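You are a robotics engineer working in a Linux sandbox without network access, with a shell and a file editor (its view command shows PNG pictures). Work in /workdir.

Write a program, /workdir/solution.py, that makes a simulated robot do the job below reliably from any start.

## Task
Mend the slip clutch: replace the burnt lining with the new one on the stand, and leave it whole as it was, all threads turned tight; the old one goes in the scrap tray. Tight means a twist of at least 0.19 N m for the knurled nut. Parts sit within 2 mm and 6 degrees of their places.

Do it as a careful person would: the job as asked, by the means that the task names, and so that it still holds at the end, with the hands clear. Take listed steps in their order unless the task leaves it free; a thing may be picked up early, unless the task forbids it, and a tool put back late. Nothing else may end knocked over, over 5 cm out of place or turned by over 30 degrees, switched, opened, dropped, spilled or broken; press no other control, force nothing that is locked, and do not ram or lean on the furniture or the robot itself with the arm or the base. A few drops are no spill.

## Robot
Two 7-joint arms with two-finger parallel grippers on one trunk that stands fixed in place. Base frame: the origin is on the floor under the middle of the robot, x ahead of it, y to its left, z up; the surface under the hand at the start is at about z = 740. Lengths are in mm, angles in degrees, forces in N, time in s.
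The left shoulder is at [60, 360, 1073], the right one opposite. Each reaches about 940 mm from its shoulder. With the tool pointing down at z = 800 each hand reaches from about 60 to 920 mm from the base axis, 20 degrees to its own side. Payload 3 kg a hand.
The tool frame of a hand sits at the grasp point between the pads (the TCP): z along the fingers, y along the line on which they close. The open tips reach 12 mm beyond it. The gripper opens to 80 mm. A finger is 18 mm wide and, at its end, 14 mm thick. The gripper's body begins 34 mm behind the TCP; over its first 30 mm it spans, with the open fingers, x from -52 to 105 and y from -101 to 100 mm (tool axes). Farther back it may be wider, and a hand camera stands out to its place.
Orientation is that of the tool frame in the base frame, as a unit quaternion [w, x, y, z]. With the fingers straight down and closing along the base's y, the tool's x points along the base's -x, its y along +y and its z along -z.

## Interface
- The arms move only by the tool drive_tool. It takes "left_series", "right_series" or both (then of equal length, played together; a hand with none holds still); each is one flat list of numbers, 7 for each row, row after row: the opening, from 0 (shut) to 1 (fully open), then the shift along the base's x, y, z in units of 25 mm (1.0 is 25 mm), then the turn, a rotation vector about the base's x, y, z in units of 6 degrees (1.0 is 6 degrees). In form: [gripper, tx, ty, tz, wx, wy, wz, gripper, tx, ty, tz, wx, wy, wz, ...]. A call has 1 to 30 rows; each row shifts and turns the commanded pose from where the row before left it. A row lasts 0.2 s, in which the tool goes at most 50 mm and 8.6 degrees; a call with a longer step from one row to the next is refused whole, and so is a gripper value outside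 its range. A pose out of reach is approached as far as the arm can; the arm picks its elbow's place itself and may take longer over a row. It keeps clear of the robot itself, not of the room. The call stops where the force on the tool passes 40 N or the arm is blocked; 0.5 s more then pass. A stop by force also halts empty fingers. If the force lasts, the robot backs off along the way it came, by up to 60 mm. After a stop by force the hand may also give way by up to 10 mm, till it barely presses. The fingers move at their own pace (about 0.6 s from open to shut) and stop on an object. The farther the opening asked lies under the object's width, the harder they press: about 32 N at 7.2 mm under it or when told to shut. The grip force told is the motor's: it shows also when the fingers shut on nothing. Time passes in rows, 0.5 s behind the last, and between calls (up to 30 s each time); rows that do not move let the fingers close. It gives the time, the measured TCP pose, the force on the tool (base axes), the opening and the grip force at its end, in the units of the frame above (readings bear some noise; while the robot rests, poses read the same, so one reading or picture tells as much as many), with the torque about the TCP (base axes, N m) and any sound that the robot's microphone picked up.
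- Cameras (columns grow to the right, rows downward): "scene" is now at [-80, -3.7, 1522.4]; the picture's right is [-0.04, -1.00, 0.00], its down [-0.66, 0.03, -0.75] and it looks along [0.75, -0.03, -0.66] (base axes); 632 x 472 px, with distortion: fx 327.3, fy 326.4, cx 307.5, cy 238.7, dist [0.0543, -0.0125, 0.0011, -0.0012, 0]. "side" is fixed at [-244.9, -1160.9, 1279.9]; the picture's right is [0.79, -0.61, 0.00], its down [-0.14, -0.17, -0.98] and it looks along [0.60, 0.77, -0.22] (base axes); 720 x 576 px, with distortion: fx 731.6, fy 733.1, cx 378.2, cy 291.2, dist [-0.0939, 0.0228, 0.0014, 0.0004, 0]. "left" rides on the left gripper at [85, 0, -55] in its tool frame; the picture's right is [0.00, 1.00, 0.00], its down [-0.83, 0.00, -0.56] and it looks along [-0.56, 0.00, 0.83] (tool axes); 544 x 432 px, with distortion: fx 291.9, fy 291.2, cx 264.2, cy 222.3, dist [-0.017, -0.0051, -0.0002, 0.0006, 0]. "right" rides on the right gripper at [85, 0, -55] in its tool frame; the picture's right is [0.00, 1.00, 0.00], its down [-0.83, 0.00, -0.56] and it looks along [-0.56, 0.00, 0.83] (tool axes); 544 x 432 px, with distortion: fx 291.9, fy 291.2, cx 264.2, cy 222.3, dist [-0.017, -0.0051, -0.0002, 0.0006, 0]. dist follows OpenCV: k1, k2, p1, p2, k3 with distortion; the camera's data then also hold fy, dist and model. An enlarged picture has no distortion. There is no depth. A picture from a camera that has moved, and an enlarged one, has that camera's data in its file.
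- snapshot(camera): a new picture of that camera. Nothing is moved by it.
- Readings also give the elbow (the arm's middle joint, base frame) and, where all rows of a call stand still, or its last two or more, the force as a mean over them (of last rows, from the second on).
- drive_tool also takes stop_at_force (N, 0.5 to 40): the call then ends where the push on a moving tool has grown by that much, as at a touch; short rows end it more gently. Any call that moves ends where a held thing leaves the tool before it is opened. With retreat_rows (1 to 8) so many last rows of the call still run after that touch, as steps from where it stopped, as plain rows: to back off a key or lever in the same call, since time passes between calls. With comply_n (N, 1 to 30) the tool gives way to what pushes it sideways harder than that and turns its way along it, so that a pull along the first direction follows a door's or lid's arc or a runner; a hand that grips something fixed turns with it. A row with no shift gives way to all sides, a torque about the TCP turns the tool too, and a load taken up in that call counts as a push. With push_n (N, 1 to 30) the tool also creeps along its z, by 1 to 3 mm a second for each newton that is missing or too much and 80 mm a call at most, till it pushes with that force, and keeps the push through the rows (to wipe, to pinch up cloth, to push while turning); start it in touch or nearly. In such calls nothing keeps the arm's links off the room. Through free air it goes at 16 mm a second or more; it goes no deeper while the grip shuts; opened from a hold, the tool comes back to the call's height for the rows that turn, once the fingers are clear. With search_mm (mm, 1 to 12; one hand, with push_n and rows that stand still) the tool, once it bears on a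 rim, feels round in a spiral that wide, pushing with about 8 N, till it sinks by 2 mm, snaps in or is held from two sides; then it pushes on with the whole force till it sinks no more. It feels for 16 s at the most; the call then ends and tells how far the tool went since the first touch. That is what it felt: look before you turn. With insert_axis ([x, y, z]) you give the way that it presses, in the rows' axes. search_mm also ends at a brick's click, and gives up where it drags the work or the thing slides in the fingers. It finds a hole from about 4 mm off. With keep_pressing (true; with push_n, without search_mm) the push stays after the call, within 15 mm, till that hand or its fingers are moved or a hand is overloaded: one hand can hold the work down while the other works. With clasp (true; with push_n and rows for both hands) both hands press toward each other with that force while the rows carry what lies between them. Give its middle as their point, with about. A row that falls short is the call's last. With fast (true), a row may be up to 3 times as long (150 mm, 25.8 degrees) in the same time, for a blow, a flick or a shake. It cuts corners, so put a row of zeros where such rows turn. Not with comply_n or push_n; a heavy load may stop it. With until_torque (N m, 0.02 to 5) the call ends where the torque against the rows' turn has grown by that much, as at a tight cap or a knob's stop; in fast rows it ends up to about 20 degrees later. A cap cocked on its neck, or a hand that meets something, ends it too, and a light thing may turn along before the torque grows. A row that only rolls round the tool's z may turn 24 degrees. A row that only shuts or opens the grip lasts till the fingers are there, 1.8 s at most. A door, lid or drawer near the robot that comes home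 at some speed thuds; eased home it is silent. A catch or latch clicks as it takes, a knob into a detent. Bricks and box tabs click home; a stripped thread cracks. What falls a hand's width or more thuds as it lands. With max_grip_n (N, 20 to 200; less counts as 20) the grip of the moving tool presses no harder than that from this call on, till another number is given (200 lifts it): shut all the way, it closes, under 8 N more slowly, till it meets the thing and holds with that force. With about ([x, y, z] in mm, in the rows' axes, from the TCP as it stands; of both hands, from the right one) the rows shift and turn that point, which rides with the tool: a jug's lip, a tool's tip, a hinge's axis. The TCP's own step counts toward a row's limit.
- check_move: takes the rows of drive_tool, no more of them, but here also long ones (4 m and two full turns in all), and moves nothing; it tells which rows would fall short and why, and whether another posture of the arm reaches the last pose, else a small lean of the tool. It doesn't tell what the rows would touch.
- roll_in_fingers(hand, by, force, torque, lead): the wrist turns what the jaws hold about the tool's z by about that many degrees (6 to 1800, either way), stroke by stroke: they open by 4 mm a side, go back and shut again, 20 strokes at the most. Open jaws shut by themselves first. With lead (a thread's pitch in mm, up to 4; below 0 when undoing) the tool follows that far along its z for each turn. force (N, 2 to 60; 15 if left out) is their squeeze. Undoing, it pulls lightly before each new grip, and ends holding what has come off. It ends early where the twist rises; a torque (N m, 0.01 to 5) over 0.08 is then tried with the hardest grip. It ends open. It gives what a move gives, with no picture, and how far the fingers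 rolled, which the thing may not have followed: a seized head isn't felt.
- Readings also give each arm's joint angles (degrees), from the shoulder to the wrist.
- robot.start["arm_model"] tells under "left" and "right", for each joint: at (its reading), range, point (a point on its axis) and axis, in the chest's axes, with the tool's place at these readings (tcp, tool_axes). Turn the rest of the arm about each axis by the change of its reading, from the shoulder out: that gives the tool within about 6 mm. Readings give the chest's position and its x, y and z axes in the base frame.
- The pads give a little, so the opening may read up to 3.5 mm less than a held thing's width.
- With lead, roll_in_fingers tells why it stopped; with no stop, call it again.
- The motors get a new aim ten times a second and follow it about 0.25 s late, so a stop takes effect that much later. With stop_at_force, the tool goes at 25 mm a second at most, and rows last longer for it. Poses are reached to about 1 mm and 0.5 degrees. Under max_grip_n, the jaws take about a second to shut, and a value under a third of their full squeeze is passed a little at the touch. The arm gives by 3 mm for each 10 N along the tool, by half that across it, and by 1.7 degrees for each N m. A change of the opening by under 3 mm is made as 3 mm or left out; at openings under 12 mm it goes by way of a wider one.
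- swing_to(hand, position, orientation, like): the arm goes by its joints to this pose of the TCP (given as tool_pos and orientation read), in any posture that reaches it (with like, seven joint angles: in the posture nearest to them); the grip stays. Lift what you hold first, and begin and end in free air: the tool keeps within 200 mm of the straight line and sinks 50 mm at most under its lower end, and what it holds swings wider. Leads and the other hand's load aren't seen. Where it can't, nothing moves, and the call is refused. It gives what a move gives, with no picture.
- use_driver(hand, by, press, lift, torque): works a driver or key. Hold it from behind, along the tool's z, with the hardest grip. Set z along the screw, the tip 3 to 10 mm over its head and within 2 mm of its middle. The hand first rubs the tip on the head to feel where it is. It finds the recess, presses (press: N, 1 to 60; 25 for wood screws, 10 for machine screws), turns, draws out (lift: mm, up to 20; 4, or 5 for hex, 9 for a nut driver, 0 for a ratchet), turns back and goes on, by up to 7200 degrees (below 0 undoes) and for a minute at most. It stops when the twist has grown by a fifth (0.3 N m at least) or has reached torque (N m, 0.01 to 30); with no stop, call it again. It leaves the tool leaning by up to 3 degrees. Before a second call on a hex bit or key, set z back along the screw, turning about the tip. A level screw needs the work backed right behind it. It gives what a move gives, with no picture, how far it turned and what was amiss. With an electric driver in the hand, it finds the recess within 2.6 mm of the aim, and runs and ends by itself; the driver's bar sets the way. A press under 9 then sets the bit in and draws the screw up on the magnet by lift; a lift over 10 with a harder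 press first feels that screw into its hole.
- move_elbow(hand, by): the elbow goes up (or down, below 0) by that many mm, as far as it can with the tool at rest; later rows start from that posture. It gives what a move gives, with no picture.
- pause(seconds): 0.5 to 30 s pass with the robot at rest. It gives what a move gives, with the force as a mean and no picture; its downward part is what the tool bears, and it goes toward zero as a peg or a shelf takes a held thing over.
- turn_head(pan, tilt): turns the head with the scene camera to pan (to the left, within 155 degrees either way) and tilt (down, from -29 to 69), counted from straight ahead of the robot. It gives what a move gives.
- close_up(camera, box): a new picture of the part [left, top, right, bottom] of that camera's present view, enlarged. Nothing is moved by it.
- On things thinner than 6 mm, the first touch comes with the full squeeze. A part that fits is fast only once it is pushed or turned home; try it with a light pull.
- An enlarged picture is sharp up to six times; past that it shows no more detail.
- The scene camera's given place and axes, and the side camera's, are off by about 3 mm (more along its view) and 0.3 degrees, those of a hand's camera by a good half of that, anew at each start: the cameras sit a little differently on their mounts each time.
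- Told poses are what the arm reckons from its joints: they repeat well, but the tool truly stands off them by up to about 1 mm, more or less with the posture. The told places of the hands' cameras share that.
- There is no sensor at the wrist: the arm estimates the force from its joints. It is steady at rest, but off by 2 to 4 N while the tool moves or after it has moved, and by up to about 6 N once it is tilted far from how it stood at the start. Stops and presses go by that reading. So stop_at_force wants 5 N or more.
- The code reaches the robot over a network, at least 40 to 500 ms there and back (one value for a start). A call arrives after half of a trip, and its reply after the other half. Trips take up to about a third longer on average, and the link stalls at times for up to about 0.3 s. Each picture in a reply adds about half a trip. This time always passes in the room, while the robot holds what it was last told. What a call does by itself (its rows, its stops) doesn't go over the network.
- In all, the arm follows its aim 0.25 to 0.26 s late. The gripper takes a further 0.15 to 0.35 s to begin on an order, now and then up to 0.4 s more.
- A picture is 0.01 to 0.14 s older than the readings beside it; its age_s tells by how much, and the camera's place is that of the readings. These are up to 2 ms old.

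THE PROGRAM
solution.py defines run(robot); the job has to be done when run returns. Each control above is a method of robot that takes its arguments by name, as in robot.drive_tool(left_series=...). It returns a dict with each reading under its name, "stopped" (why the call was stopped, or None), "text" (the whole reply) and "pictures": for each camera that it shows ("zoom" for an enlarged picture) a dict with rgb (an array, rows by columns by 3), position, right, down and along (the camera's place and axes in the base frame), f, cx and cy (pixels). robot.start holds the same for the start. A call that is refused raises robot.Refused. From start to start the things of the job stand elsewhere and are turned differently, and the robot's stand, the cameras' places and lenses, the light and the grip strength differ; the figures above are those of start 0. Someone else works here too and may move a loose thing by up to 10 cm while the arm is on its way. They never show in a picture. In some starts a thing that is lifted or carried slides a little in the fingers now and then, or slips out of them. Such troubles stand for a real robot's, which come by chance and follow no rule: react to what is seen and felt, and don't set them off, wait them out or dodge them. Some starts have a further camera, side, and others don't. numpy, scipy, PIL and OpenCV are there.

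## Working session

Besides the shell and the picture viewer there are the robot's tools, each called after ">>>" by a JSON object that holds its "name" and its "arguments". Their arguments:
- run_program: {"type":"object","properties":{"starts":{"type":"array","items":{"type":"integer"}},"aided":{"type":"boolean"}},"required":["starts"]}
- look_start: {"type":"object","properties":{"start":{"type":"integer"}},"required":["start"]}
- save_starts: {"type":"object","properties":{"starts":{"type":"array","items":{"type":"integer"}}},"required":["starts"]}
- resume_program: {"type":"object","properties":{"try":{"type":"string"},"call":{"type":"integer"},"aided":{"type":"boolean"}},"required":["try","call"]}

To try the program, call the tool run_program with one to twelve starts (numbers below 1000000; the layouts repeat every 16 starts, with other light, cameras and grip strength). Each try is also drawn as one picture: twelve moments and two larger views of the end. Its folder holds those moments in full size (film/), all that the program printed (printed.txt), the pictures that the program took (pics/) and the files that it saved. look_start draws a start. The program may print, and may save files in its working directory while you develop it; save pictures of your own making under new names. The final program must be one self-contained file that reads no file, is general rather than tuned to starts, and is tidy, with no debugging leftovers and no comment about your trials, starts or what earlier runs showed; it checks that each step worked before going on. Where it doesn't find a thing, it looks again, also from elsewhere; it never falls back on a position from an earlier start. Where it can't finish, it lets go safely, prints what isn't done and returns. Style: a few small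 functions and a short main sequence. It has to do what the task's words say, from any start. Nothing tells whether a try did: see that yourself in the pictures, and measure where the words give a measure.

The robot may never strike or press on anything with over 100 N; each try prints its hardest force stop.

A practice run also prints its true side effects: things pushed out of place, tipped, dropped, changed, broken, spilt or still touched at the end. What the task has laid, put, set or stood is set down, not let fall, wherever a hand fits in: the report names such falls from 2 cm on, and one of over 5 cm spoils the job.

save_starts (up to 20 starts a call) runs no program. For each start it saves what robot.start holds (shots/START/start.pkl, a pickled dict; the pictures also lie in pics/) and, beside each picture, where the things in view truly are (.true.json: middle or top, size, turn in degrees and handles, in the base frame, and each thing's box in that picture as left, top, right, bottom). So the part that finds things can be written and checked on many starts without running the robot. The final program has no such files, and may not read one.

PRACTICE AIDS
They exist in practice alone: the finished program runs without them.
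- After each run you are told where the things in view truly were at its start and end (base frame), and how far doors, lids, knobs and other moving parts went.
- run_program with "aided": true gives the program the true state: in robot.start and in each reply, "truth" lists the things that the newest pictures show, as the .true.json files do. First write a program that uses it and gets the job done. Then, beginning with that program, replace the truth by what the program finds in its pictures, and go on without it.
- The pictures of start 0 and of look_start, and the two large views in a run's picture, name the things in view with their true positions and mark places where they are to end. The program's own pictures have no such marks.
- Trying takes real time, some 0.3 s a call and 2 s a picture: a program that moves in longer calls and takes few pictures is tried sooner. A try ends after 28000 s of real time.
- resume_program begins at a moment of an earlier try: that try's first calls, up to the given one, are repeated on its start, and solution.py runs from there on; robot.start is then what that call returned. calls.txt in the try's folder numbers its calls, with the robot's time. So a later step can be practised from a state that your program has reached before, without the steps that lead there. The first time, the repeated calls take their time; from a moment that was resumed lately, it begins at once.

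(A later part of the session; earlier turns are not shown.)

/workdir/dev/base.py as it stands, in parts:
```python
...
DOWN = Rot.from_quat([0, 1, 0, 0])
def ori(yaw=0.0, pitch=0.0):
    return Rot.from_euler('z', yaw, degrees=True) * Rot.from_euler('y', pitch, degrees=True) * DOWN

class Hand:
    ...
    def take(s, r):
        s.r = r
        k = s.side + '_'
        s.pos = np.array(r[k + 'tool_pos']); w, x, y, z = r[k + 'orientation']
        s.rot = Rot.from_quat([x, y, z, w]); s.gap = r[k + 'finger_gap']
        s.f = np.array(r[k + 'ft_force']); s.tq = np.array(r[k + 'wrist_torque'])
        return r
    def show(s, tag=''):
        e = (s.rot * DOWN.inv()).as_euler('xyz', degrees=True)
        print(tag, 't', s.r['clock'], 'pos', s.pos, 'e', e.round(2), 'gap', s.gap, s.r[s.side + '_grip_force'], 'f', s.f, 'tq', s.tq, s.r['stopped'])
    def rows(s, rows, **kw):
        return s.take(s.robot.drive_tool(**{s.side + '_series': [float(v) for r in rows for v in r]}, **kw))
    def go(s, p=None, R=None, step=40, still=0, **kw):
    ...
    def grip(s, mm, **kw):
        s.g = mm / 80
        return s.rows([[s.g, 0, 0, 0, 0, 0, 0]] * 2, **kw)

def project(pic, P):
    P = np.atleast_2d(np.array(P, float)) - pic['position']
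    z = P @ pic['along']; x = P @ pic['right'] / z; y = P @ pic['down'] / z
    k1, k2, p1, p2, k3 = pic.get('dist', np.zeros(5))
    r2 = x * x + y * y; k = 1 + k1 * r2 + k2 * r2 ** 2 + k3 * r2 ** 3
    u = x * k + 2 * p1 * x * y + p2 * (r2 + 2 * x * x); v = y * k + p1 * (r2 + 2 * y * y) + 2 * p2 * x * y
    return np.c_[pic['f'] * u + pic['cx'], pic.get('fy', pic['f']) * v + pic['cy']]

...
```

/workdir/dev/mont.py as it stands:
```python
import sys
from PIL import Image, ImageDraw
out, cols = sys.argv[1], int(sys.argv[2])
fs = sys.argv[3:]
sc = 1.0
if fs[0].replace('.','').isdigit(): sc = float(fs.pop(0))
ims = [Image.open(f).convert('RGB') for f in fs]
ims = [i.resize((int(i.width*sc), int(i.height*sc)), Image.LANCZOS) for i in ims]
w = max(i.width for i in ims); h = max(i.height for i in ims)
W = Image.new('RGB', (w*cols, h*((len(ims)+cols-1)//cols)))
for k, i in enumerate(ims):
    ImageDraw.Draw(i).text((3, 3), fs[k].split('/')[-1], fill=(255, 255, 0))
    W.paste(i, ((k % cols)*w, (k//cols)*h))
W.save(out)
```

View /tmp/m.png

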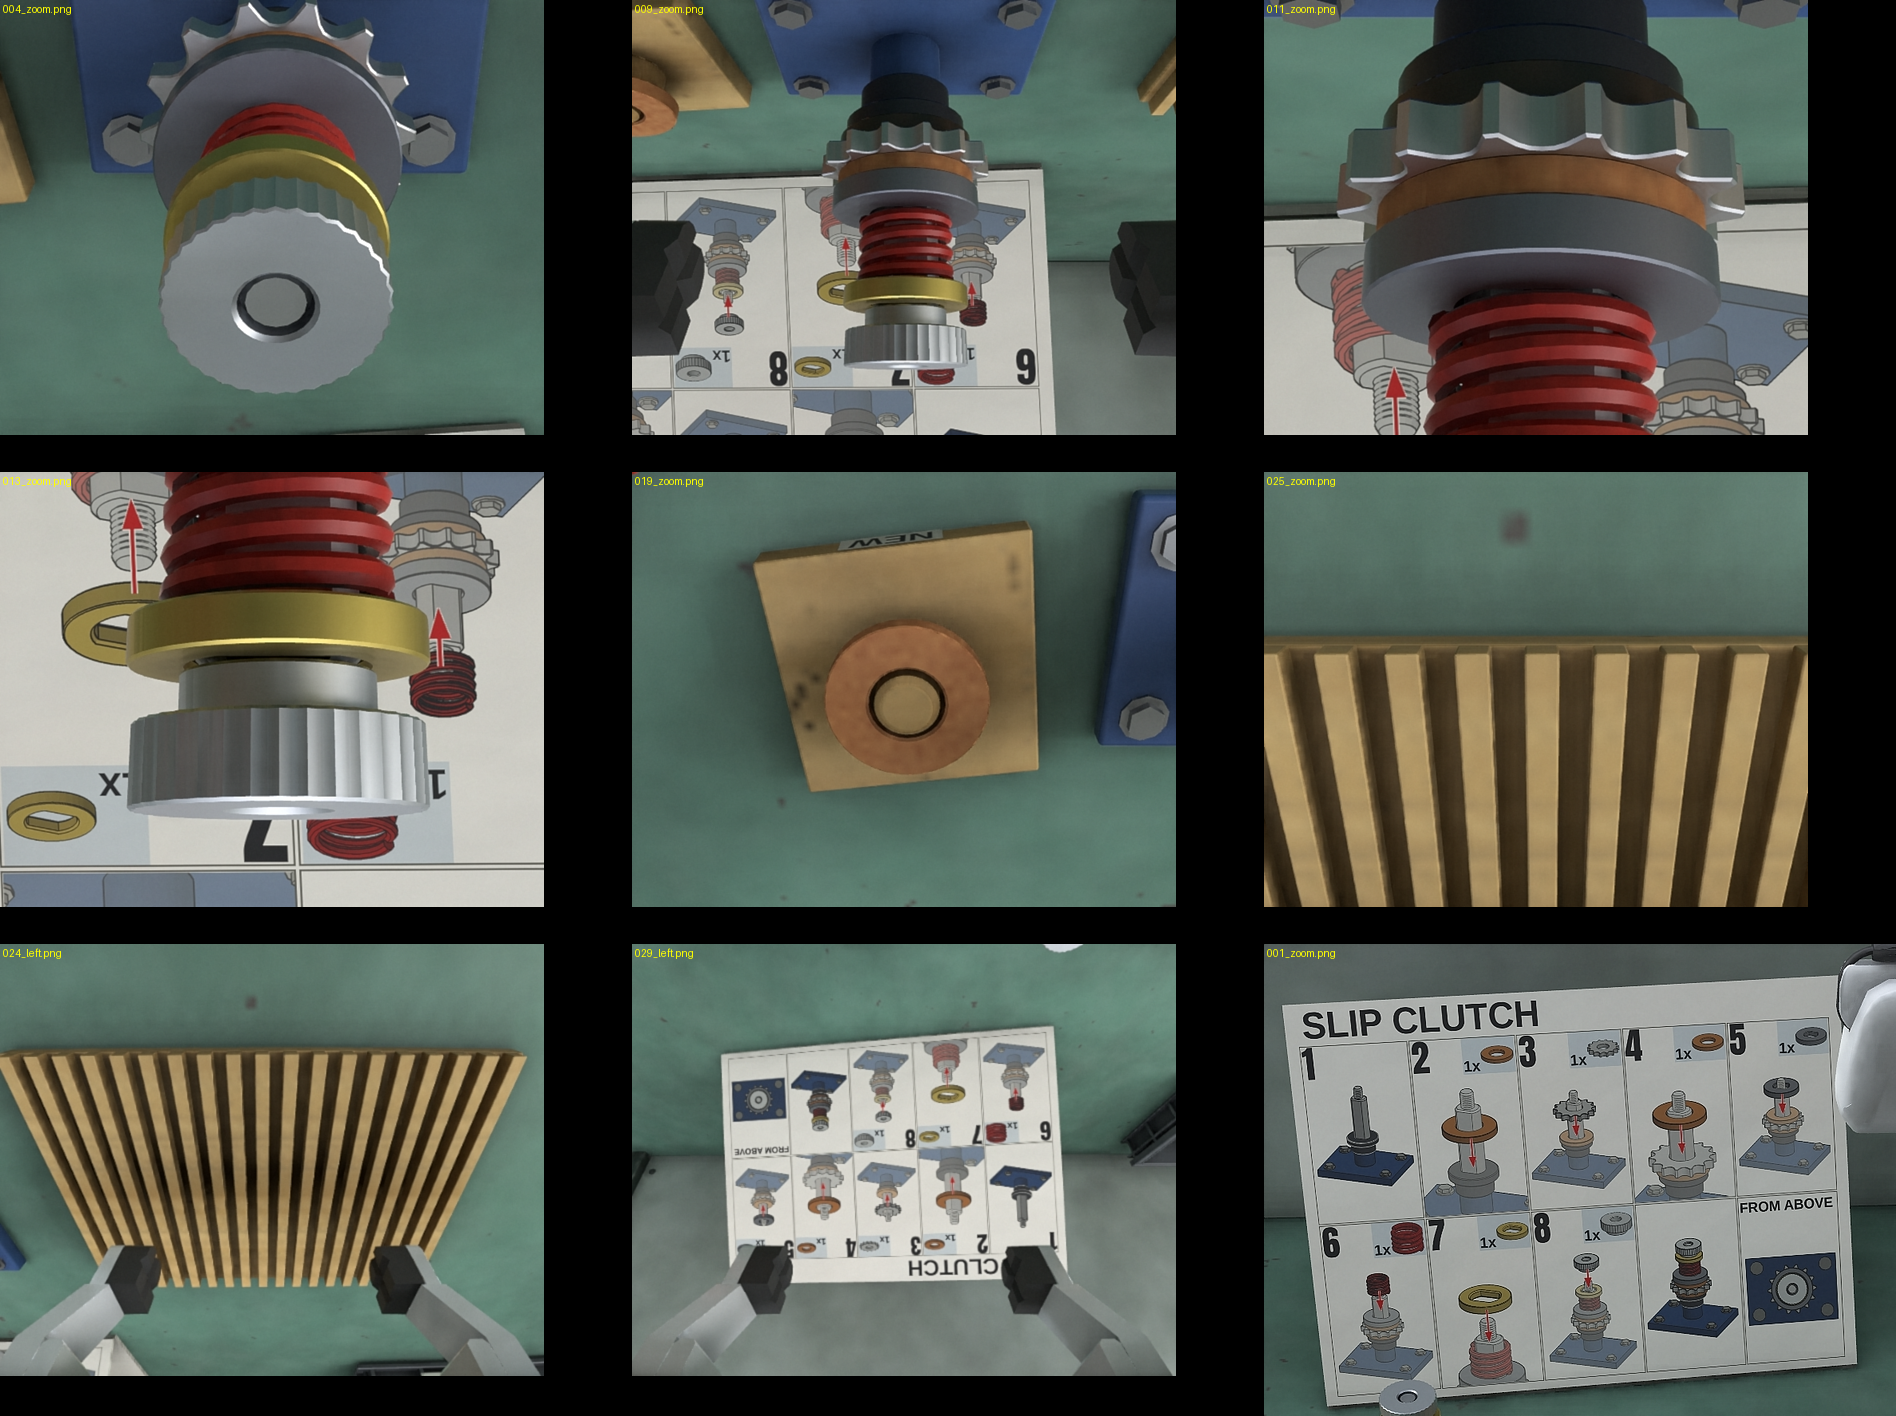

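```bash
cd /workdir && cat >> dev/base.py <<'E'

def pose(az=0.0, tilt=0.0, roll=180.0):
    return Rot.from_euler('z', az, degrees=True) * Rot.from_euler('y', -tilt, degrees=True) * DOWN * Rot.from_euler('z', roll, degrees=True)

def zoom(robot, cam, P, mm, name=None, pic=None):
    pic = pic or robot.snapshot(camera=cam)['pictures'][cam]
    u, v = project(pic, P)[0]
    h = mm * pic['f'] / ((np.array(P) - pic['position']) @ pic['along'])
    H, W = pic['rgb'].shape[:2]
    r = robot.close_up(camera=cam, box=[max(0,int(u - h*1.26)), max(0,int(v - h)), min(W,int(u + h*1.26)), min(H,int(v + h))])
    return r

def truth(r, *names):
    for t in r.get('truth', []):
        if 'centre' in t and (not names or t['name'] in names): print('   T', t['name'], t['centre'], t['yaw'], t['tilt'])

def extra(r):
    print('   >>', [l for l in r['text'].split('\n') if not l.startswith(('left_', 'right_', 'chest', 'head pan', 'clock'))])
E
cat > dev/e2.py <<'E'
def run(robot):
    L = Hand(robot, 'left'); R = Hand(robot, 'right')
    L.go([790, 150, 920], ori(0)); L.grip(55); L.go([790, 150, 880], ori(0)); L.go([790, 150, 866], ori(0)); L.go([790, 150, 866], ori(0)); L.show('at nut')
    L.grip(0); L.show('shut'); extra(L.r)
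    for i in range(3):
        r = L.take(robot.roll_in_fingers(hand='left', by=-900, force=30, torque=0.6, lead=2.0)); L.show('rolled'); extra(r)
        truth(robot.snapshot(camera='left'), 'knurled nut', 'keyed washer')
        if L.gap < 38: break
E
cat dev/base.py dev/e2.py > solution.py
```

```text
(no output)
```

>>> {"name": "run_program", "arguments": {"starts": [0], "aided": true}}

```text
start 0: the program ran to its end; ended at 207 s after 12 calls; force stops 0; side effects: none; picture: runs/003_start0/film.png
truly, at the start (base frame, mm): lining middle [803.0, 31.0, 769.0], turned -83.0 degrees; clutch sprocket middle [790.0, 150.0, 800.0], turned -90.0 degrees; lining middle [790.0, 150.0, 807.0], turned -90.0 degrees; pressure plate middle [790.0, 150.0, 814.0], turned -90.0 degrees; clutch spring middle [790.0, 150.0, 830.0], turned -90.0 degrees; keyed washer middle [790.0, 150.0, 845.0], turned -90.0 degrees; knurled nut middle [790.0, 150.0, 857.0], turned -90.0 degrees; burnt lining middle [790.0, 150.0, 793.0], turned -90.0 degrees; scrap tray top [680.0, -110.0, 744.0], turned -90.0 degrees; scrap tray middle [680.0, -110.0, 760.0], turned -90.0 degrees
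truly, at the end (base frame, mm): lining middle [803.0, 31.0, 769.0], turned -83.0 degrees; clutch sprocket middle [790.0, 150.0, 800.0], turned -90.0 degrees; lining middle [790.0, 150.0, 807.0], turned -90.0 degrees; pressure plate middle [790.0, 150.0, 814.0], turned -90.0 degrees; clutch spring middle [790.0, 150.0, 830.0], turned -90.0 degrees; keyed washer middle [790.0, 150.0, 845.0], turned -90.0 degrees; knurled nut middle [790.0, 150.0, 867.0], turned 90.0 degrees; burnt lining middle [790.0, 150.0, 793.0], turned -90.0 degrees; scrap tray top [680.0, -110.0, 744.0], turned -90.0 degrees; stand middle [803.0, 31.0, 757.0], turned -83.0 degrees; ribbed board middle [760.0, 380.0, 747.0], turned -90.0 degrees; slip clutch leaflet middle [1053.0, 39.0, 873.0], turned -85.0 degrees; scrap tray middle [680.0, -110.0, 760.0], turned -90.0 degrees
at nut t 8.7 pos [790.3 150.4 865.8] e [0.46 0.   0.  ] gap 55.1 0.1 f [-0.3  0.6  1.1] tq [-0.03  0.03 -0.04] None
shut t 10.7 pos [790.3 149.3 865.8] e [0.46 0.   0.  ] gap 36.7 31.9 f [-0.2 -1.4  0.7] tq [-0.15  0.03  0.04] None
   >> ["left joints allow a turn about the tool's z of: [240.0, -110.0]"]
rolled t 75.0 pos [789.1 149.4 868.8] e [ 1.03 -0.    0.46] gap 55.8 0.0 f [-1.2  0.9 -0.6] tq [-0.06 -0.05  0.08] None
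   >> ['fingers rolled: -900.0', 'strokes: 7']
   T keyed washer [790.0, 150.0, 845.0] -90.0 0
   T knurled nut [790.0, 150.0, 861.0] 91.0 0
rolled t 140.3 pos [789.9 149.2 872.3] e [ 1.72 -0.13  1.26] gap 56.8 0.0 f [ 0.6 -0.2  1. ] tq [0.1  0.13 0.04] None
   >> ['fingers rolled: -900.0', 'strokes: 7']
   T keyed washer [790.0, 150.0, 845.0] -90.0 0
   T knurled nut [790.0, 150.0, 865.0] -88.0 0
rolled t 206.2 pos [788.6 149.3 875.2] e [ 1.37 -0.25  2.06] gap 56.8 0.1 f [-0.4 -0.2  0.3] tq [ 0.2  -0.02  0.1 ] None
   >> ['fingers rolled: -900.0', 'strokes: 7']
   T keyed washer [790.0, 150.0, 845.0] -90.0 0
   T knurled nut [790.0, 150.0, 867.0] 90.0 0
```

```bash
cd /workdir; cat > dev/e3.py <<'E'
def run(robot):
    L = Hand(robot, 'left'); R = Hand(robot, 'right')
    L.go([790, 150, 874], ori(0)); L.show('at nut')
    r = L.take(robot.roll_in_fingers(hand='left', by=-1000, force=20, lead=-1.5)); L.show('rolled'); extra(r)
    truth(robot.snapshot(camera='left'), 'knurled nut', 'keyed washer')
    L.g = 0
    L.grip(0)
    L.go(L.pos + [0, 0, 30], step=5, stop_at_force=15); L.show('lift'); extra(L.r)
    truth(zoom(robot, 'left', [790, 150, 872], 32), 'knurled nut')
    L.go([810, 320, 910]); L.go([810, 320, 790]); L.go([810, 320, 765], step=2, stop_at_force=6); L.show('down'); extra(L.r)
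    L.grip(55); L.go([810, 320, 920]); truth(robot.snapshot(camera='left'), 'knurled nut')
    L.go([790, 150, 930], ori(0)); 
    zoom(robot, 'left', [790, 150, 850], 25)
    L.go([790, 150, 930], ori(90)); L.show(); extra(L.r); print(L.r['left_joint angles'])
    L.go([790, 150, 930], ori(0));
    L.go([790, 150, 930], ori(-90)); L.show(); extra(L.r); print(L.r['left_joint angles'])
    L.go([790, 150, 930], ori(-179)); L.show(); extra(L.r); print(L.r['left_joint angles'])
    L.go([790, 150, 900], pose(0, 50)); L.show(); extra(L.r); print(L.r['left_joint angles'], L.r['left_elbow'])
    zoom(robot, 'left', [790, 150, 850], 25)
    zoom(robot, 'side', [760, 150, 890], 90)
    R.go([700, -130, 960], ori(0)); R.go([760, -60, 905], pose(90, 55, 0)); R.show('R'); extra(R.r)
    zoom(robot, 'right', [770, 150, 900], 100)
    zoom(robot, 'right', [785, 120, 900], 30)
    zoom(robot, 'right', [790, 150, 850], 25)
E
cat dev/base.py dev/e3.py > solution.py; cat runs/003_start0/calls.txt
```

```text
1 3.4 s drive_tool
2 5.6 s drive_tool
3 6.8 s drive_tool
4 7.8 s drive_tool
5 8.7 s drive_tool
6 10.7 s drive_tool
7 75.0 s roll_in_fingers
8 75.2 s snapshot
9 140.3 s roll_in_fingers
10 140.7 s snapshot
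11 206.2 s roll_in_fingers
12 206.4 s snapshot
```

>>> {"name": "resume_program", "arguments": {"try": "003_start0", "call": 9, "aided": true}}

```text
start 0: the program ran to its end; ended at 229 s after 33 calls; force stops 0; side effects: none; picture: runs/004_start0/film.png
truly, at the start (base frame, mm): lining middle [803.0, 31.0, 769.0], turned -83.0 degrees; clutch sprocket middle [790.0, 150.0, 800.0], turned -90.0 degrees; lining middle [790.0, 150.0, 807.0], turned -90.0 degrees; pressure plate middle [790.0, 150.0, 814.0], turned -90.0 degrees; clutch spring middle [790.0, 150.0, 830.0], turned -90.0 degrees; keyed washer middle [790.0, 150.0, 845.0], turned -90.0 degrees; knurled nut middle [790.0, 150.0, 857.0], turned -90.0 degrees; burnt lining middle [790.0, 150.0, 793.0], turned -90.0 degrees; scrap tray top [680.0, -110.0, 744.0], turned -90.0 degrees; scrap tray middle [680.0, -110.0, 760.0], turned -90.0 degrees
truly, at the end (base frame, mm): lining middle [803.0, 31.0, 769.0], turned -83.0 degrees; clutch sprocket middle [790.0, 150.0, 800.0], turned -90.0 degrees; lining middle [790.0, 150.0, 807.0], turned -90.0 degrees; pressure plate middle [790.0, 150.0, 814.0], turned -90.0 degrees; clutch spring middle [790.0, 150.0, 830.0], turned -90.0 degrees; keyed washer middle [790.0, 150.0, 845.0], turned -90.0 degrees; knurled nut middle [810.0, 321.0, 763.0], turned -179.0 degrees; burnt lining middle [790.0, 150.0, 793.0], turned -90.0 degrees; scrap tray top [680.0, -110.0, 744.0], turned -90.0 degrees; scrap tray middle [680.0, -110.0, 760.0], turned -90.0 degrees; stand middle [803.0, 31.0, 757.0], turned -83.0 degrees; ribbed board middle [760.0, 380.0, 747.0], turned -90.0 degrees; slip clutch leaflet middle [1053.0, 39.0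, 873.0], turned -85.0 degrees
at nut t 141.5 pos [790.1 150.1 874.4] e [ 0.11 -0.11 -0.23] gap 56.8 0.0 f [-0.8  1.4  0.9] tq [-0.06 -0.05 -0.08] None
rolled t 190.1 pos [790.  149.7 881.4] e [ 0.16  0.49 90.08] gap 37.1 19.2 f [ 0.2  0.  -1.2] tq [ 0.04 -0.05 -0.06] it has come off its thread and is still held
   >> ['fingers rolled: -630.0', 'strokes: 5', 'stopped: it has come off its thread and is still held']
   T keyed washer [790.0, 150.0, 845.0] -90.0 0
   T knurled nut [790.0, 151.0, 872.0] -179.0 0
lift t 193.3 pos [789.9 149.7 912. ] e [ 0.16  0.49 90.08] gap 36.7 31.8 f [0.  0.8 0.1] tq [-0.13 -0.05  0.06] None
   >> ["left joints allow a turn about the tool's z of: [330.0, -20.0]"]
   T knurled nut [790.0, 151.0, 903.0] -179.0 0
down t 200.1 pos [810.1 319.5 772.2] e [ 0.16  0.49 90.08] gap 36.7 31.5 f [0.4 1.  1.1] tq [-0.02  0.08  0.1 ] stopped in row 13 (left hand): the force on the tool changed by as much as was asked; the commanded pose now lies on the row's line, as far along as the tool got
   >> ["left joints allow a turn about the tool's z of: [320.0, -40.0]", "stopped in row 13 (left hand): the force on the tool changed by as much as was asked; the commanded pose now lies on the row's line, as far along as the tool got"]
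   T knurled nut [810.0, 321.0, 763.0] -179.0 0
 t 210.0 pos [789.4 150.5 930. ] e [-0.33 -0.16 90.65] gap 54.7 0.0 f [-0.4  0.4  0.9] tq [ 0.02 -0.05  0.11] None
   >> ["left joints allow a turn about the tool's z of: [330.0, -20.0]"]
[25.0, 48.0, -13.7, 68.1, 10.8, 64.8, 101.8]
 t 216.2 pos [790.3 149.9 931. ] e [  0.     0.16 -89.92] gap 54.7 0.0 f [-0.3  0.7  0.5] tq [0.08 0.06 0.03] None
   >> ["left joints allow a turn about the tool's z of: [150.0, -200.0]"]
[5.7, 48.8, 16.1, 67.0, -13.4, 66.0, -67.8]
 t 219.3 pos [790.4 150.2 929.1] e [  -0.23    0.   -178.74] gap 54.7 0.0 f [ 0.5 -0.3  0.8] tq [0.03 0.03 0.11] None
   >> ["left joints allow a turn about the tool's z of: [60.0, -290.0]"]
[-2.6, 51.7, 29.8, 66.6, -25.1, 67.7, -151.8]
 t 221.5 pos [790.2 149.6 900.3] e [   0.49   50.05 -179.77] gap 54.7 0.1 f [-0.5  1.4 -1.9] tq [-0.12  0.11  0.17] None
   >> ["left joints allow a turn about the tool's z of: [220.0, -190.0]"]
[28.4, 43.2, -21.2, 90.3, -98.5, -0.1, -62.3] [314.0, 257.3, 1251.0]
R t 227.7 pos [760.6 -60.1 904.1] e [  0.18 -55.2   90.18] gap 79.9 0.1 f [-1.   1.3 -0.4] tq [ 0.   -0.03 -0.2 ] None
   >> ["right joints allow a turn about the tool's z of: [230.0, -140.0]"]
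```

```bash
cd /workdir; cd runs/004_start0/pics; ls *.png | tr '\n' ' '; python3 /workdir/dev/mont.py /tmp/m.png 3 $(ls *zoom.png) $(ls *left.png | tail -1) $(ls *right.png | tail -1)
```

```text
018_left.png 021_left.png 022_zoom.png 029_left.png 031_left.png 032_zoom.png 039_left.png 040_zoom.png 041_side.png 042_zoom.png 046_right.png 047_zoom.png 048_right.png 049_zoom.png 050_right.png 051_zoom.png 
```

View /tmp/m.png

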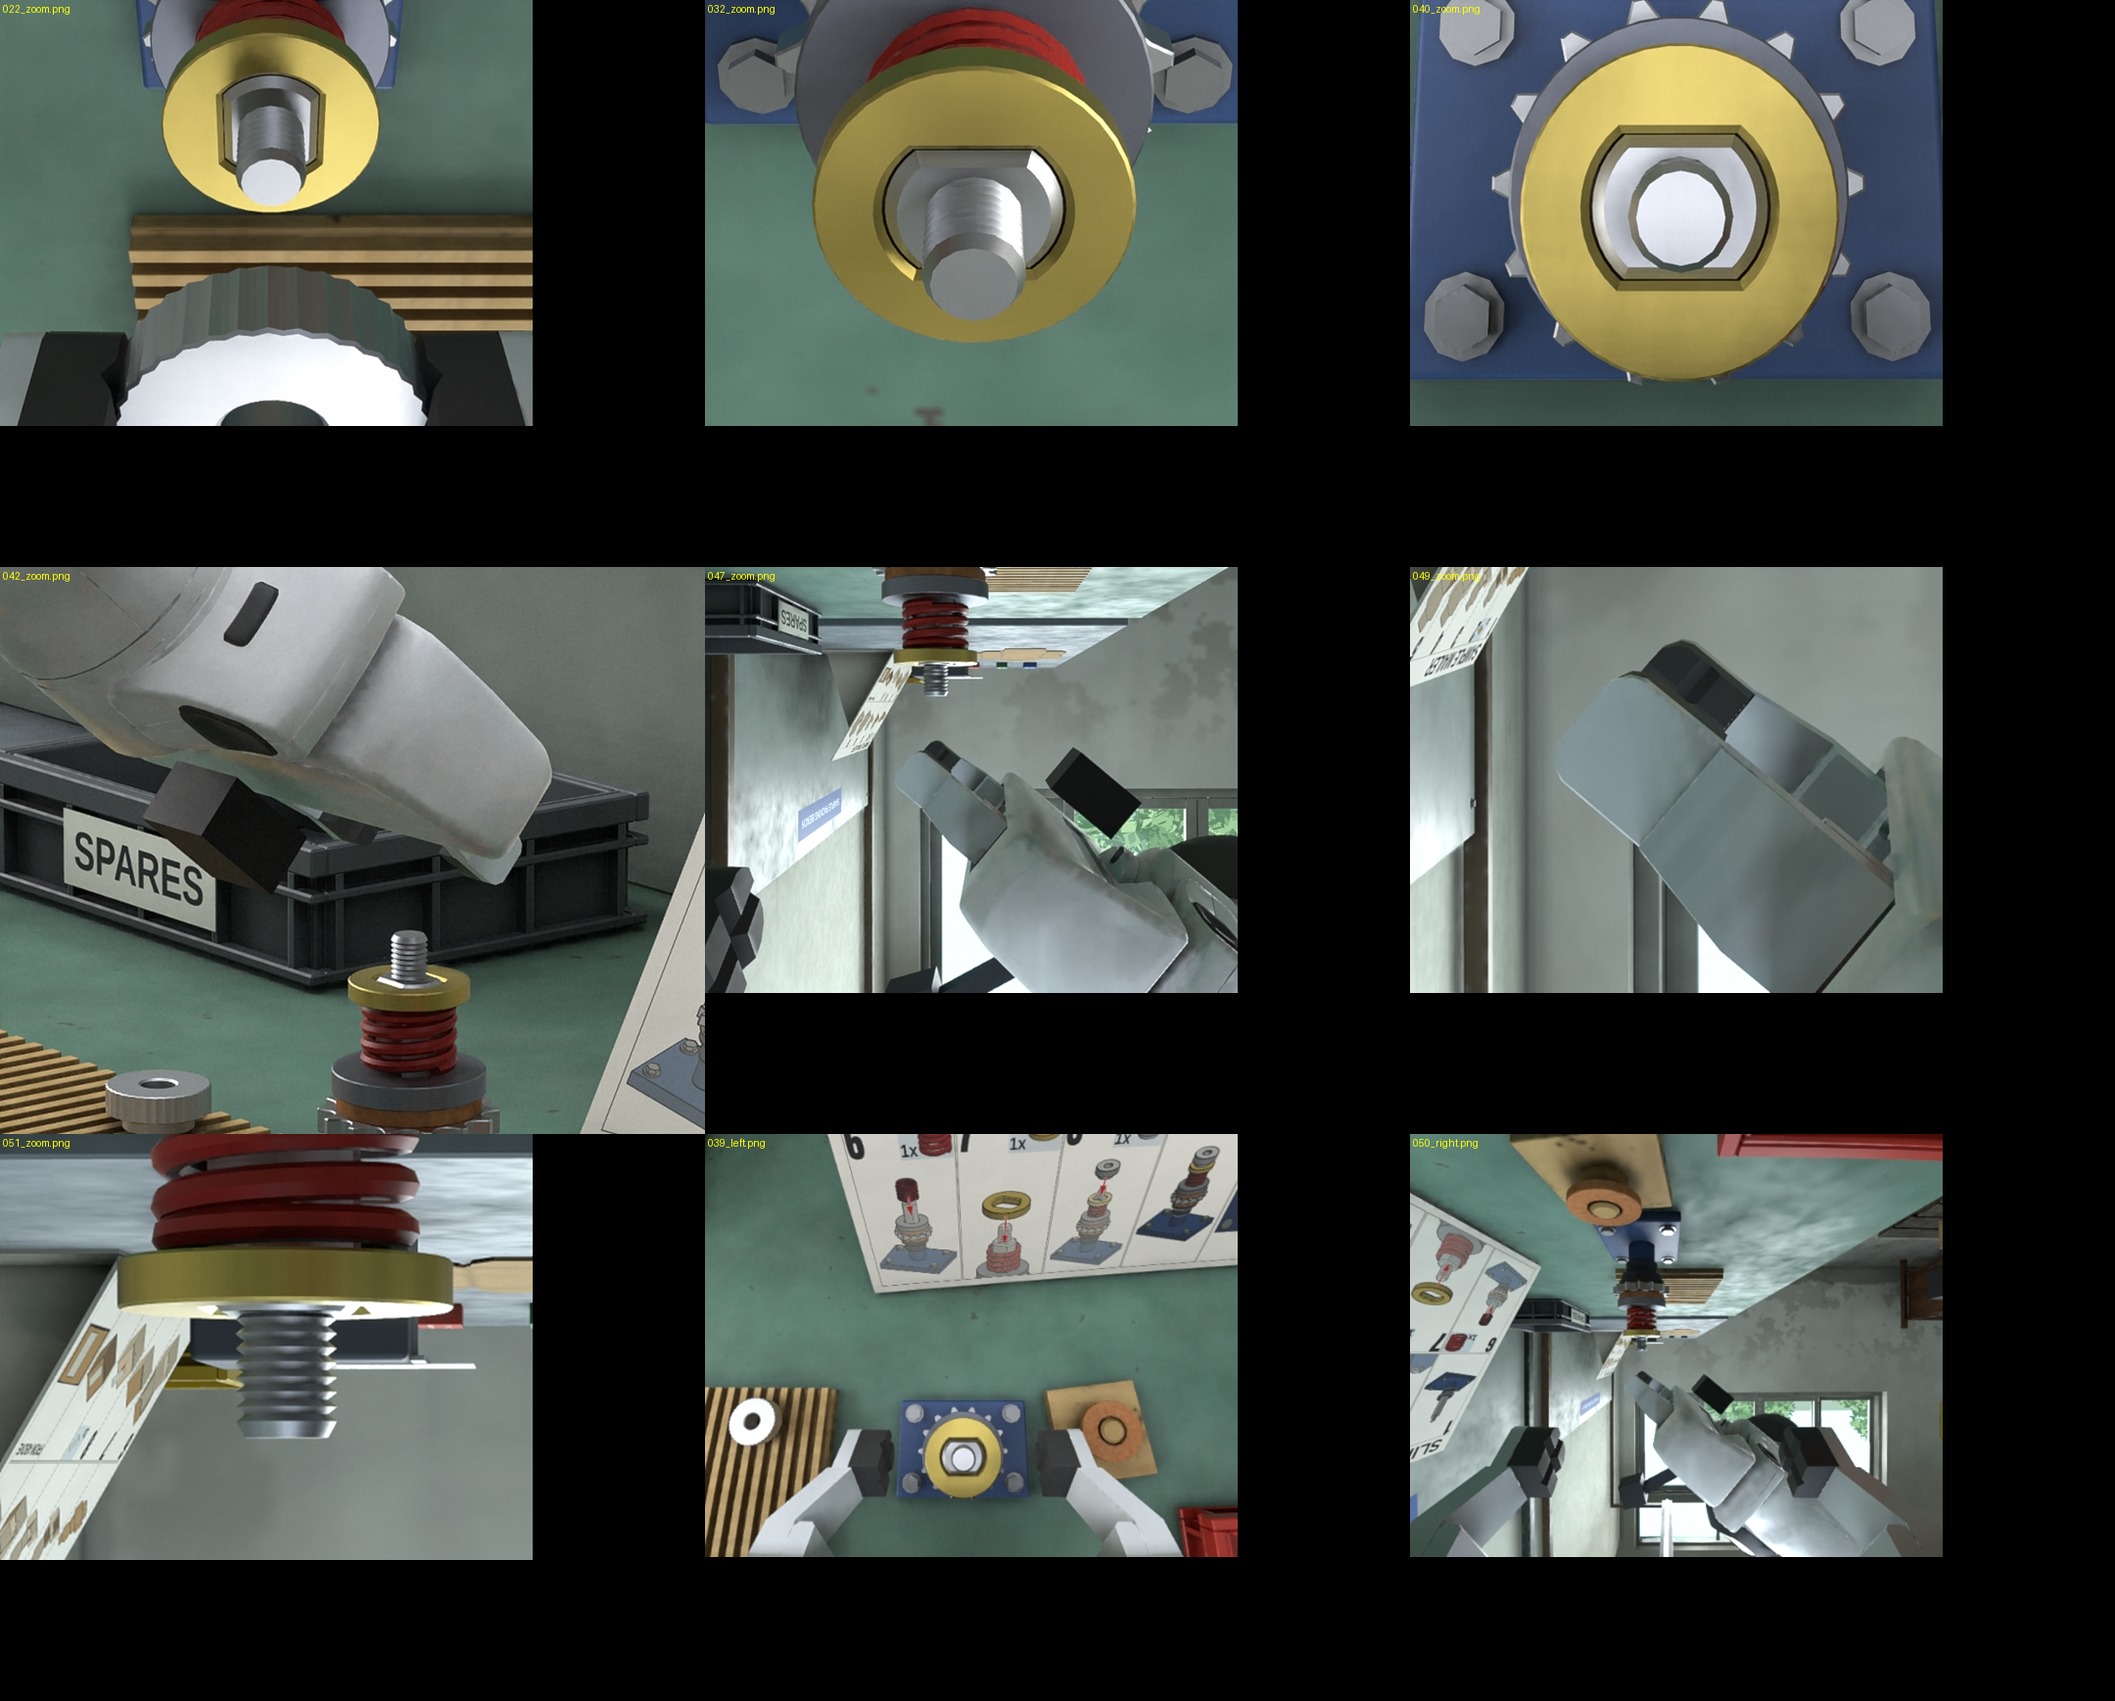

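```bash
cd /workdir && cat > dev/tools.py <<'E'
import json, numpy as np, cv2
from scipy.spatial.transform import Rotation as Rot
np.set_printoptions(precision=2, suppress=True, linewidth=200)
def load(path):
    path = path.rsplit('.png', 1)[0]
    d = json.load(open(path + '.json'))
    d = {k: (np.array(v, float) if isinstance(v, list) else v) for k, v in d.items()}
    d['rgb'] = cv2.imread(path + '.png')[:, :, ::-1].copy()
    return d
def ray(p, u, v):
    d = p['along'] + p['right'] * (u - p['cx']) / p['f'] + p['down'] * (v - p['cy']) / p.get('fy', p['f'])
    return d / np.linalg.norm(d)
def onplane(p, u, v, val, ax=2):
    d = ray(p, u, v); return p['position'] + d * (val - p['position'][ax]) / d[ax]
def tri(obs):
    A = np.zeros((3, 3)); b = np.zeros(3)
    for p, u, v in obs:
        d = ray(p, u, v); M = np.eye(3) - np.outer(d, d); A += M; b += M @ p['position']
    return np.linalg.solve(A, b)
E
cat > /tmp/t.py <<'E'
import sys; sys.path.insert(0,'dev')
from tools import *
P='runs/004_start0/pics/'
a=load(P+'047_zoom'); s=load(P+'042_zoom'); f=load(P+'049_zoom'); top=load(P+'040_zoom'); th=load(P+'051_zoom'); o=load(P+'032_zoom')
T=np.array([790.2,149.6,900.3]); R=Rot.from_euler('xyz',[0.49,50.05,-179.77],degrees=True)
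tool=lambda X:R.inv().apply(X-T)
print('box low', tool(tri([(a,376,185.5),(s,279,332)])), tool(tri([(a,348,219.5),(s,312,278)])), tool(tri([(a,415,277.5),(s,242,215)])), tool(tri([(a,445,241.5),(s,208,275)])))
print('finger outer')
for u,v in [(1641,693),(1585,765),(1590,792),(1672,862),(1755,763),(1672,688),(1653,687)]:
    print(tool(onplane(f,(u-1437.3)/.998,(v-578)/.998,149.6-27.4-12,1)))
print('finger far inner')
for u,v in [(1672,683),(1694,659),(1716,653),(1788,710),(1760,743)]:
    print(tool(onplane(f,(u-1437.3)/.998,(v-578)/.998,149.6+27.4,1)))
print('palm', [tool(onplane(a,(u-718.7)/.998,(v-578)/.998,149.6-90,1)) for u,v in [(1027,845),(987,885),(978,925),(1025,790)]])
print('top', tri([(top,276,221),(o,274,290)]), onplane(th,293,310,145,1), onplane(th,243,295,150,1), onplane(th,343,295,150,1))
for u,v in [(1550,215),(1611,212),(1621,212),(1624,212),(1636,212),(1790,212),(1802,212),(1805,212),(1814,212),(1875,215),(1712,128),(1712,137),(1712,150),(1712,284),(1712,296)]:
    print(u,v,onplane(top,(u-1437.3)/.998,v/.998,848))
E
python3 /tmp/t.py
```

```text
box low [55.71  4.3  41.47] [35.56  4.57 41.57] [35.42  9.36 80.78] [56.8  10.   80.51]
finger outer
[  9.97  39.3  -13.04]
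[ -2.27  39.34 -12.62]
[-4.62 39.36 -9.77]
[-4.76 39.44  4.71]
[12.57 39.39  4.76]
[ 13.15  39.31 -10.27]
[ 11.62  39.3  -12.32]
finger far inner
[  5.04 -27.49 -13.08]
[ 10.52 -27.5  -12.82]
[ 13.67 -27.49 -10.62]
[ 14.08 -27.41   4.87]
[  6.79 -27.39   4.8 ]
palm [array([18.12, 90.12, 29.6 ]), array([-0.28, 90.16, 27.91]), array([-12.17,  90.22,  34.01]), array([31.51, 90.02, 17.58])]
top [790.76 150.22 863.14] [787.44 145.   860.19] [793.73 150.   858.35] [782.09 150.   858.38]
1550 215 [790.11 169.28 848.  ]
1611 212 [790.43 162.07 848.  ]
1621 212 [790.43 160.88 848.  ]
1624 212 [790.43 160.53 848.  ]
1636 212 [790.43 159.1  848.  ]
1790 212 [790.4  140.85 848.  ]
1802 212 [790.39 139.42 848.  ]
1805 212 [790.39 139.07 848.  ]
1814 212 [790.39 138.   848.  ]
1875 215 [790.04 130.77 848.  ]
1712 128 [799.95 150.08 848.  ]
1712 137 [798.91 150.08 848.  ]
1712 150 [797.42 150.08 848.  ]
1712 284 [782.5  150.11 848.  ]
1712 296 [781.2  150.11 848.  ]
```

```bash
cd /workdir; sed -n 24,36p runs/004_start0/calls.txt | tr '\n' ';'; cat > dev/e4.py <<'E'
def run(robot):
    L = Hand(robot, 'left')
    L.go([640, 150, 950], ori(-90)); L.go([640, 150, 900], pose(0, 45)); L.show('a'); print(L.r['left_joint angles'])
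    L.grip(55)
    L.go([790, 150, 900], pose(0, 45)); L.show('b'); print(L.r['left_joint angles'])
    def rel(d, n=1, **kw):
        L.rows([[L.g, *(np.array(d) / n / 25), 0, 0, 0]] * n, **kw); L.show(str(d))
    for d in [(0,0,0),(0,0,0),(.3,0,0),(.3,0,0),(-.3,0,0),(-.3,0,0),(0,.3,0),(0,.3,0),(0,.3,0),(0,-.3,0),(0,-.3,0),(0,-.3,0),(0,0,30),(0,0,-10),(0,0,-10),(0,0,-10),(0,30,0),(0,-30,0),(30,0,0),(-30,0,0),(0,0,.5),(0,0,.5),(0,0,-.5),(0,0,-.5)]:
        rel(d)
    L.go([720, 400, 900], pose(0, 45)); L.go([720, 400, 778], pose(0, 45)); L.show(); print(L.r['left_joint angles'])
    for st in (2, 1, 0.5):
        L.go([720, 400, 760], step=st, stop_at_force=5); L.show('touch'); rel((0,0,0)); rel((0,0,1)); rel((0, 0, 5))
    L.go([720, 400, 790], pose(0, 0)); L.go([720, 400, 775], pose(0, 0))
    L.go([720, 400, 760], step=1, stop_at_force=5); L.show('touch')
    L.go([720, 400, 800])
E
cat dev/base.py dev/e4.py | sed 's/s.tq, s.r\[.stopped.\])/s.tq, str(s.r["stopped"])[:75])/' > solution.py; sed -i 's/s.tq, s.r\[.stopped.\])/s.tq, str(s.r["stopped"])[:75])/' dev/base.py
```

```text
24 206.6 s snapshot;25 206.8 s close_up;26 210.0 s drive_tool;27 213.1 s drive_tool;28 216.2 s drive_tool;29 219.3 s drive_tool;30 221.5 s drive_tool;31 221.7 s snapshot;32 221.9 s close_up;33 222.2 s snapshot;34 222.5 s close_up;35 224.3 s drive_tool;36 227.7 s drive_tool;
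```

>>> {"name": "run_program", "arguments": {"starts": [0], "aided": true}}

```text
start 0: the program ran to its end; ended at 60 s after 46 calls; force stops 0; side effects: none; picture: runs/005_start0/film.png
truly, at the start (base frame, mm): lining middle [803.0, 31.0, 769.0], turned -83.0 degrees; clutch sprocket middle [790.0, 150.0, 800.0], turned -90.0 degrees; lining middle [790.0, 150.0, 807.0], turned -90.0 degrees; pressure plate middle [790.0, 150.0, 814.0], turned -90.0 degrees; clutch spring middle [790.0, 150.0, 830.0], turned -90.0 degrees; keyed washer middle [790.0, 150.0, 845.0], turned -90.0 degrees; knurled nut middle [790.0, 150.0, 857.0], turned -90.0 degrees; burnt lining middle [790.0, 150.0, 793.0], turned -90.0 degrees; scrap tray top [680.0, -110.0, 744.0], turned -90.0 degrees; scrap tray middle [680.0, -110.0, 760.0], turned -90.0 degrees
truly, at the end (base frame, mm): lining middle [803.0, 31.0, 769.0], turned -83.0 degrees; clutch sprocket middle [790.0, 150.0, 800.0], turned -90.0 degrees; lining middle [790.0, 150.0, 807.0], turned -90.0 degrees; pressure plate middle [790.0, 150.0, 814.0], turned -90.0 degrees; clutch spring middle [790.0, 150.0, 830.0], turned -90.0 degrees; keyed washer middle [790.0, 150.0, 845.0], turned -90.0 degrees; knurled nut middle [790.0, 150.0, 857.0], turned -90.0 degrees; burnt lining middle [790.0, 150.0, 793.0], turned -90.0 degrees; scrap tray top [680.0, -110.0, 744.0], turned -90.0 degrees; ribbed board middle [760.0, 380.0, 747.0], turned -90.0 degrees; scrap tray middle [680.0, -110.0, 760.0], turned -90.0 degrees; stand middle [803.0, 31.0, 757.0], turned -83.0 degrees; parts tray middle [1090.0, 600.0, 770.0], turned -90.0 degrees
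6.0000e-02  4.5030e+01  1.7985e+02] gap 55.1 0.0 f [-1.1  1.4 -0.4] tq [-0.27  0.03  0.13] None
(0, 0, -0.5) t 31.9 pos [790.7 150.1 900.8] e [-6.0000e-02  4.5030e+01  1.7985e+02] gap 55.1 0.1 f [-1.1  0.4 -0.3] tq [-0.2   0.05  0.28] None
 t 35.7 pos [720.5 399.4 778. ] e [-3.0000e-02  4.5180e+01 -1.7976e+02] gap 55.1 0.1 f [-1.6  2.5 -0.8] tq [-0.34  0.06  0.01] None
[-35.7, 49.9, 29.5, 101.6, -154.0, 12.1, -51.7]
touch t 37.8 pos [719.9 399.4 770.3] e [ 4.0000e-02  4.5180e+01 -1.7961e+02] gap 55.1 0.1 f [-1.4  1.4  0.3] tq [-0.28  0.11  0.12] stopped in row 7 (left hand): the force on the tool changed by as much as w
(0, 0, 0) t 38.6 pos [719.9 399.4 770.3] e [ 4.0000e-02  4.5180e+01 -1.7961e+02] gap 55.1 0.1 f [-1.7  1.5  0.3] tq [-0.29  0.09  0.1 ] None
(0, 0, 1) t 39.5 pos [720.  399.3 771.4] e [ 4.0000e-02  4.5180e+01 -1.7961e+02] gap 55.1 0.1 f [-0.5  1.7 -0.4] tq [-0.27  0.2   0.12] None
(0, 0, 5) t 40.4 pos [720.  399.3 776.5] e [-1.1000e-01  4.5180e+01 -1.7967e+02] gap 55.1 0.0 f [-0.2  2.  -1.3] tq [-0.16  0.01  0.  ] None
touch t 42.9 pos [719.9 399.4 770.2] e [ 4.0000e-02  4.5180e+01 -1.7961e+02] gap 55.1 0.0 f [-1.4  0.8 -0.2] tq [-0.13  0.1   0.18] stopped in row 9 (left hand): the force on the tool changed by as much as w
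(0, 0, 0) t 43.8 pos [720.  399.3 770.2] e [ 4.0000e-02  4.5180e+01 -1.7961e+02] gap 55.1 0.0 f [-1.5  0.7 -0.3] tq [-0.14  0.09  0.18] None
(0, 0, 1) t 44.6 pos [719.8 399.1 771.3] e [ 4.0000e-02  4.5180e+01 -1.7961e+02] gap 55.1 0.1 f [-0.7  1.1 -1.4] tq [-0.2  -0.01  0.07] None
(0, 0, 5) t 45.5 pos [719.8 399.1 776.3] e [-1.1000e-01  4.5180e+01 -1.7967e+02] gap 55.1 0.1 f [-1.2  2.1 -1.3] tq [-0.22  0.04  0.04] None
touch t 49.6 pos [719.8 399.3 770.2] e [ 4.0000e-02  4.5180e+01 -1.7961e+02] gap 55.1 0.1 f [-1.   1.6  0. ] tq [-0.34  0.03  0.27] stopped in row 17 (left hand): the force on the tool changed by as much as 
(0, 0, 0) t 50.5 pos [719.9 399.2 770.2] e [ 4.0000e-02  4.5180e+01 -1.7961e+02] gap 55.1 0.1 f [-1.   1.6 -0.2] tq [-0.33  0.04  0.26] None
(0, 0, 1) t 51.4 pos [720.  399.2 771.3] e [ 4.0000e-02  4.5180e+01 -1.7961e+02] gap 55.1 0.2 f [-1.   2.4 -1. ] tq [-0.35  0.02  0.11] None
(0, 0, 5) t 52.3 pos [719.7 399.3 776.3] e [-1.1000e-01  4.5180e+01 -1.7967e+02] gap 55.1 0.0 f [-0.5  1.8 -1. ] tq [-0.28  0.16  0.2 ] None
touch t 58.7 pos [719.9 400.2 767.6] e [   0.    0. -180.] gap 55.1 0.0 f [0.  0.1 0.4] tq [ 0.05 -0.03  0.03] stopped in row 11 (left hand): the force on the tool changed by as much as
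```

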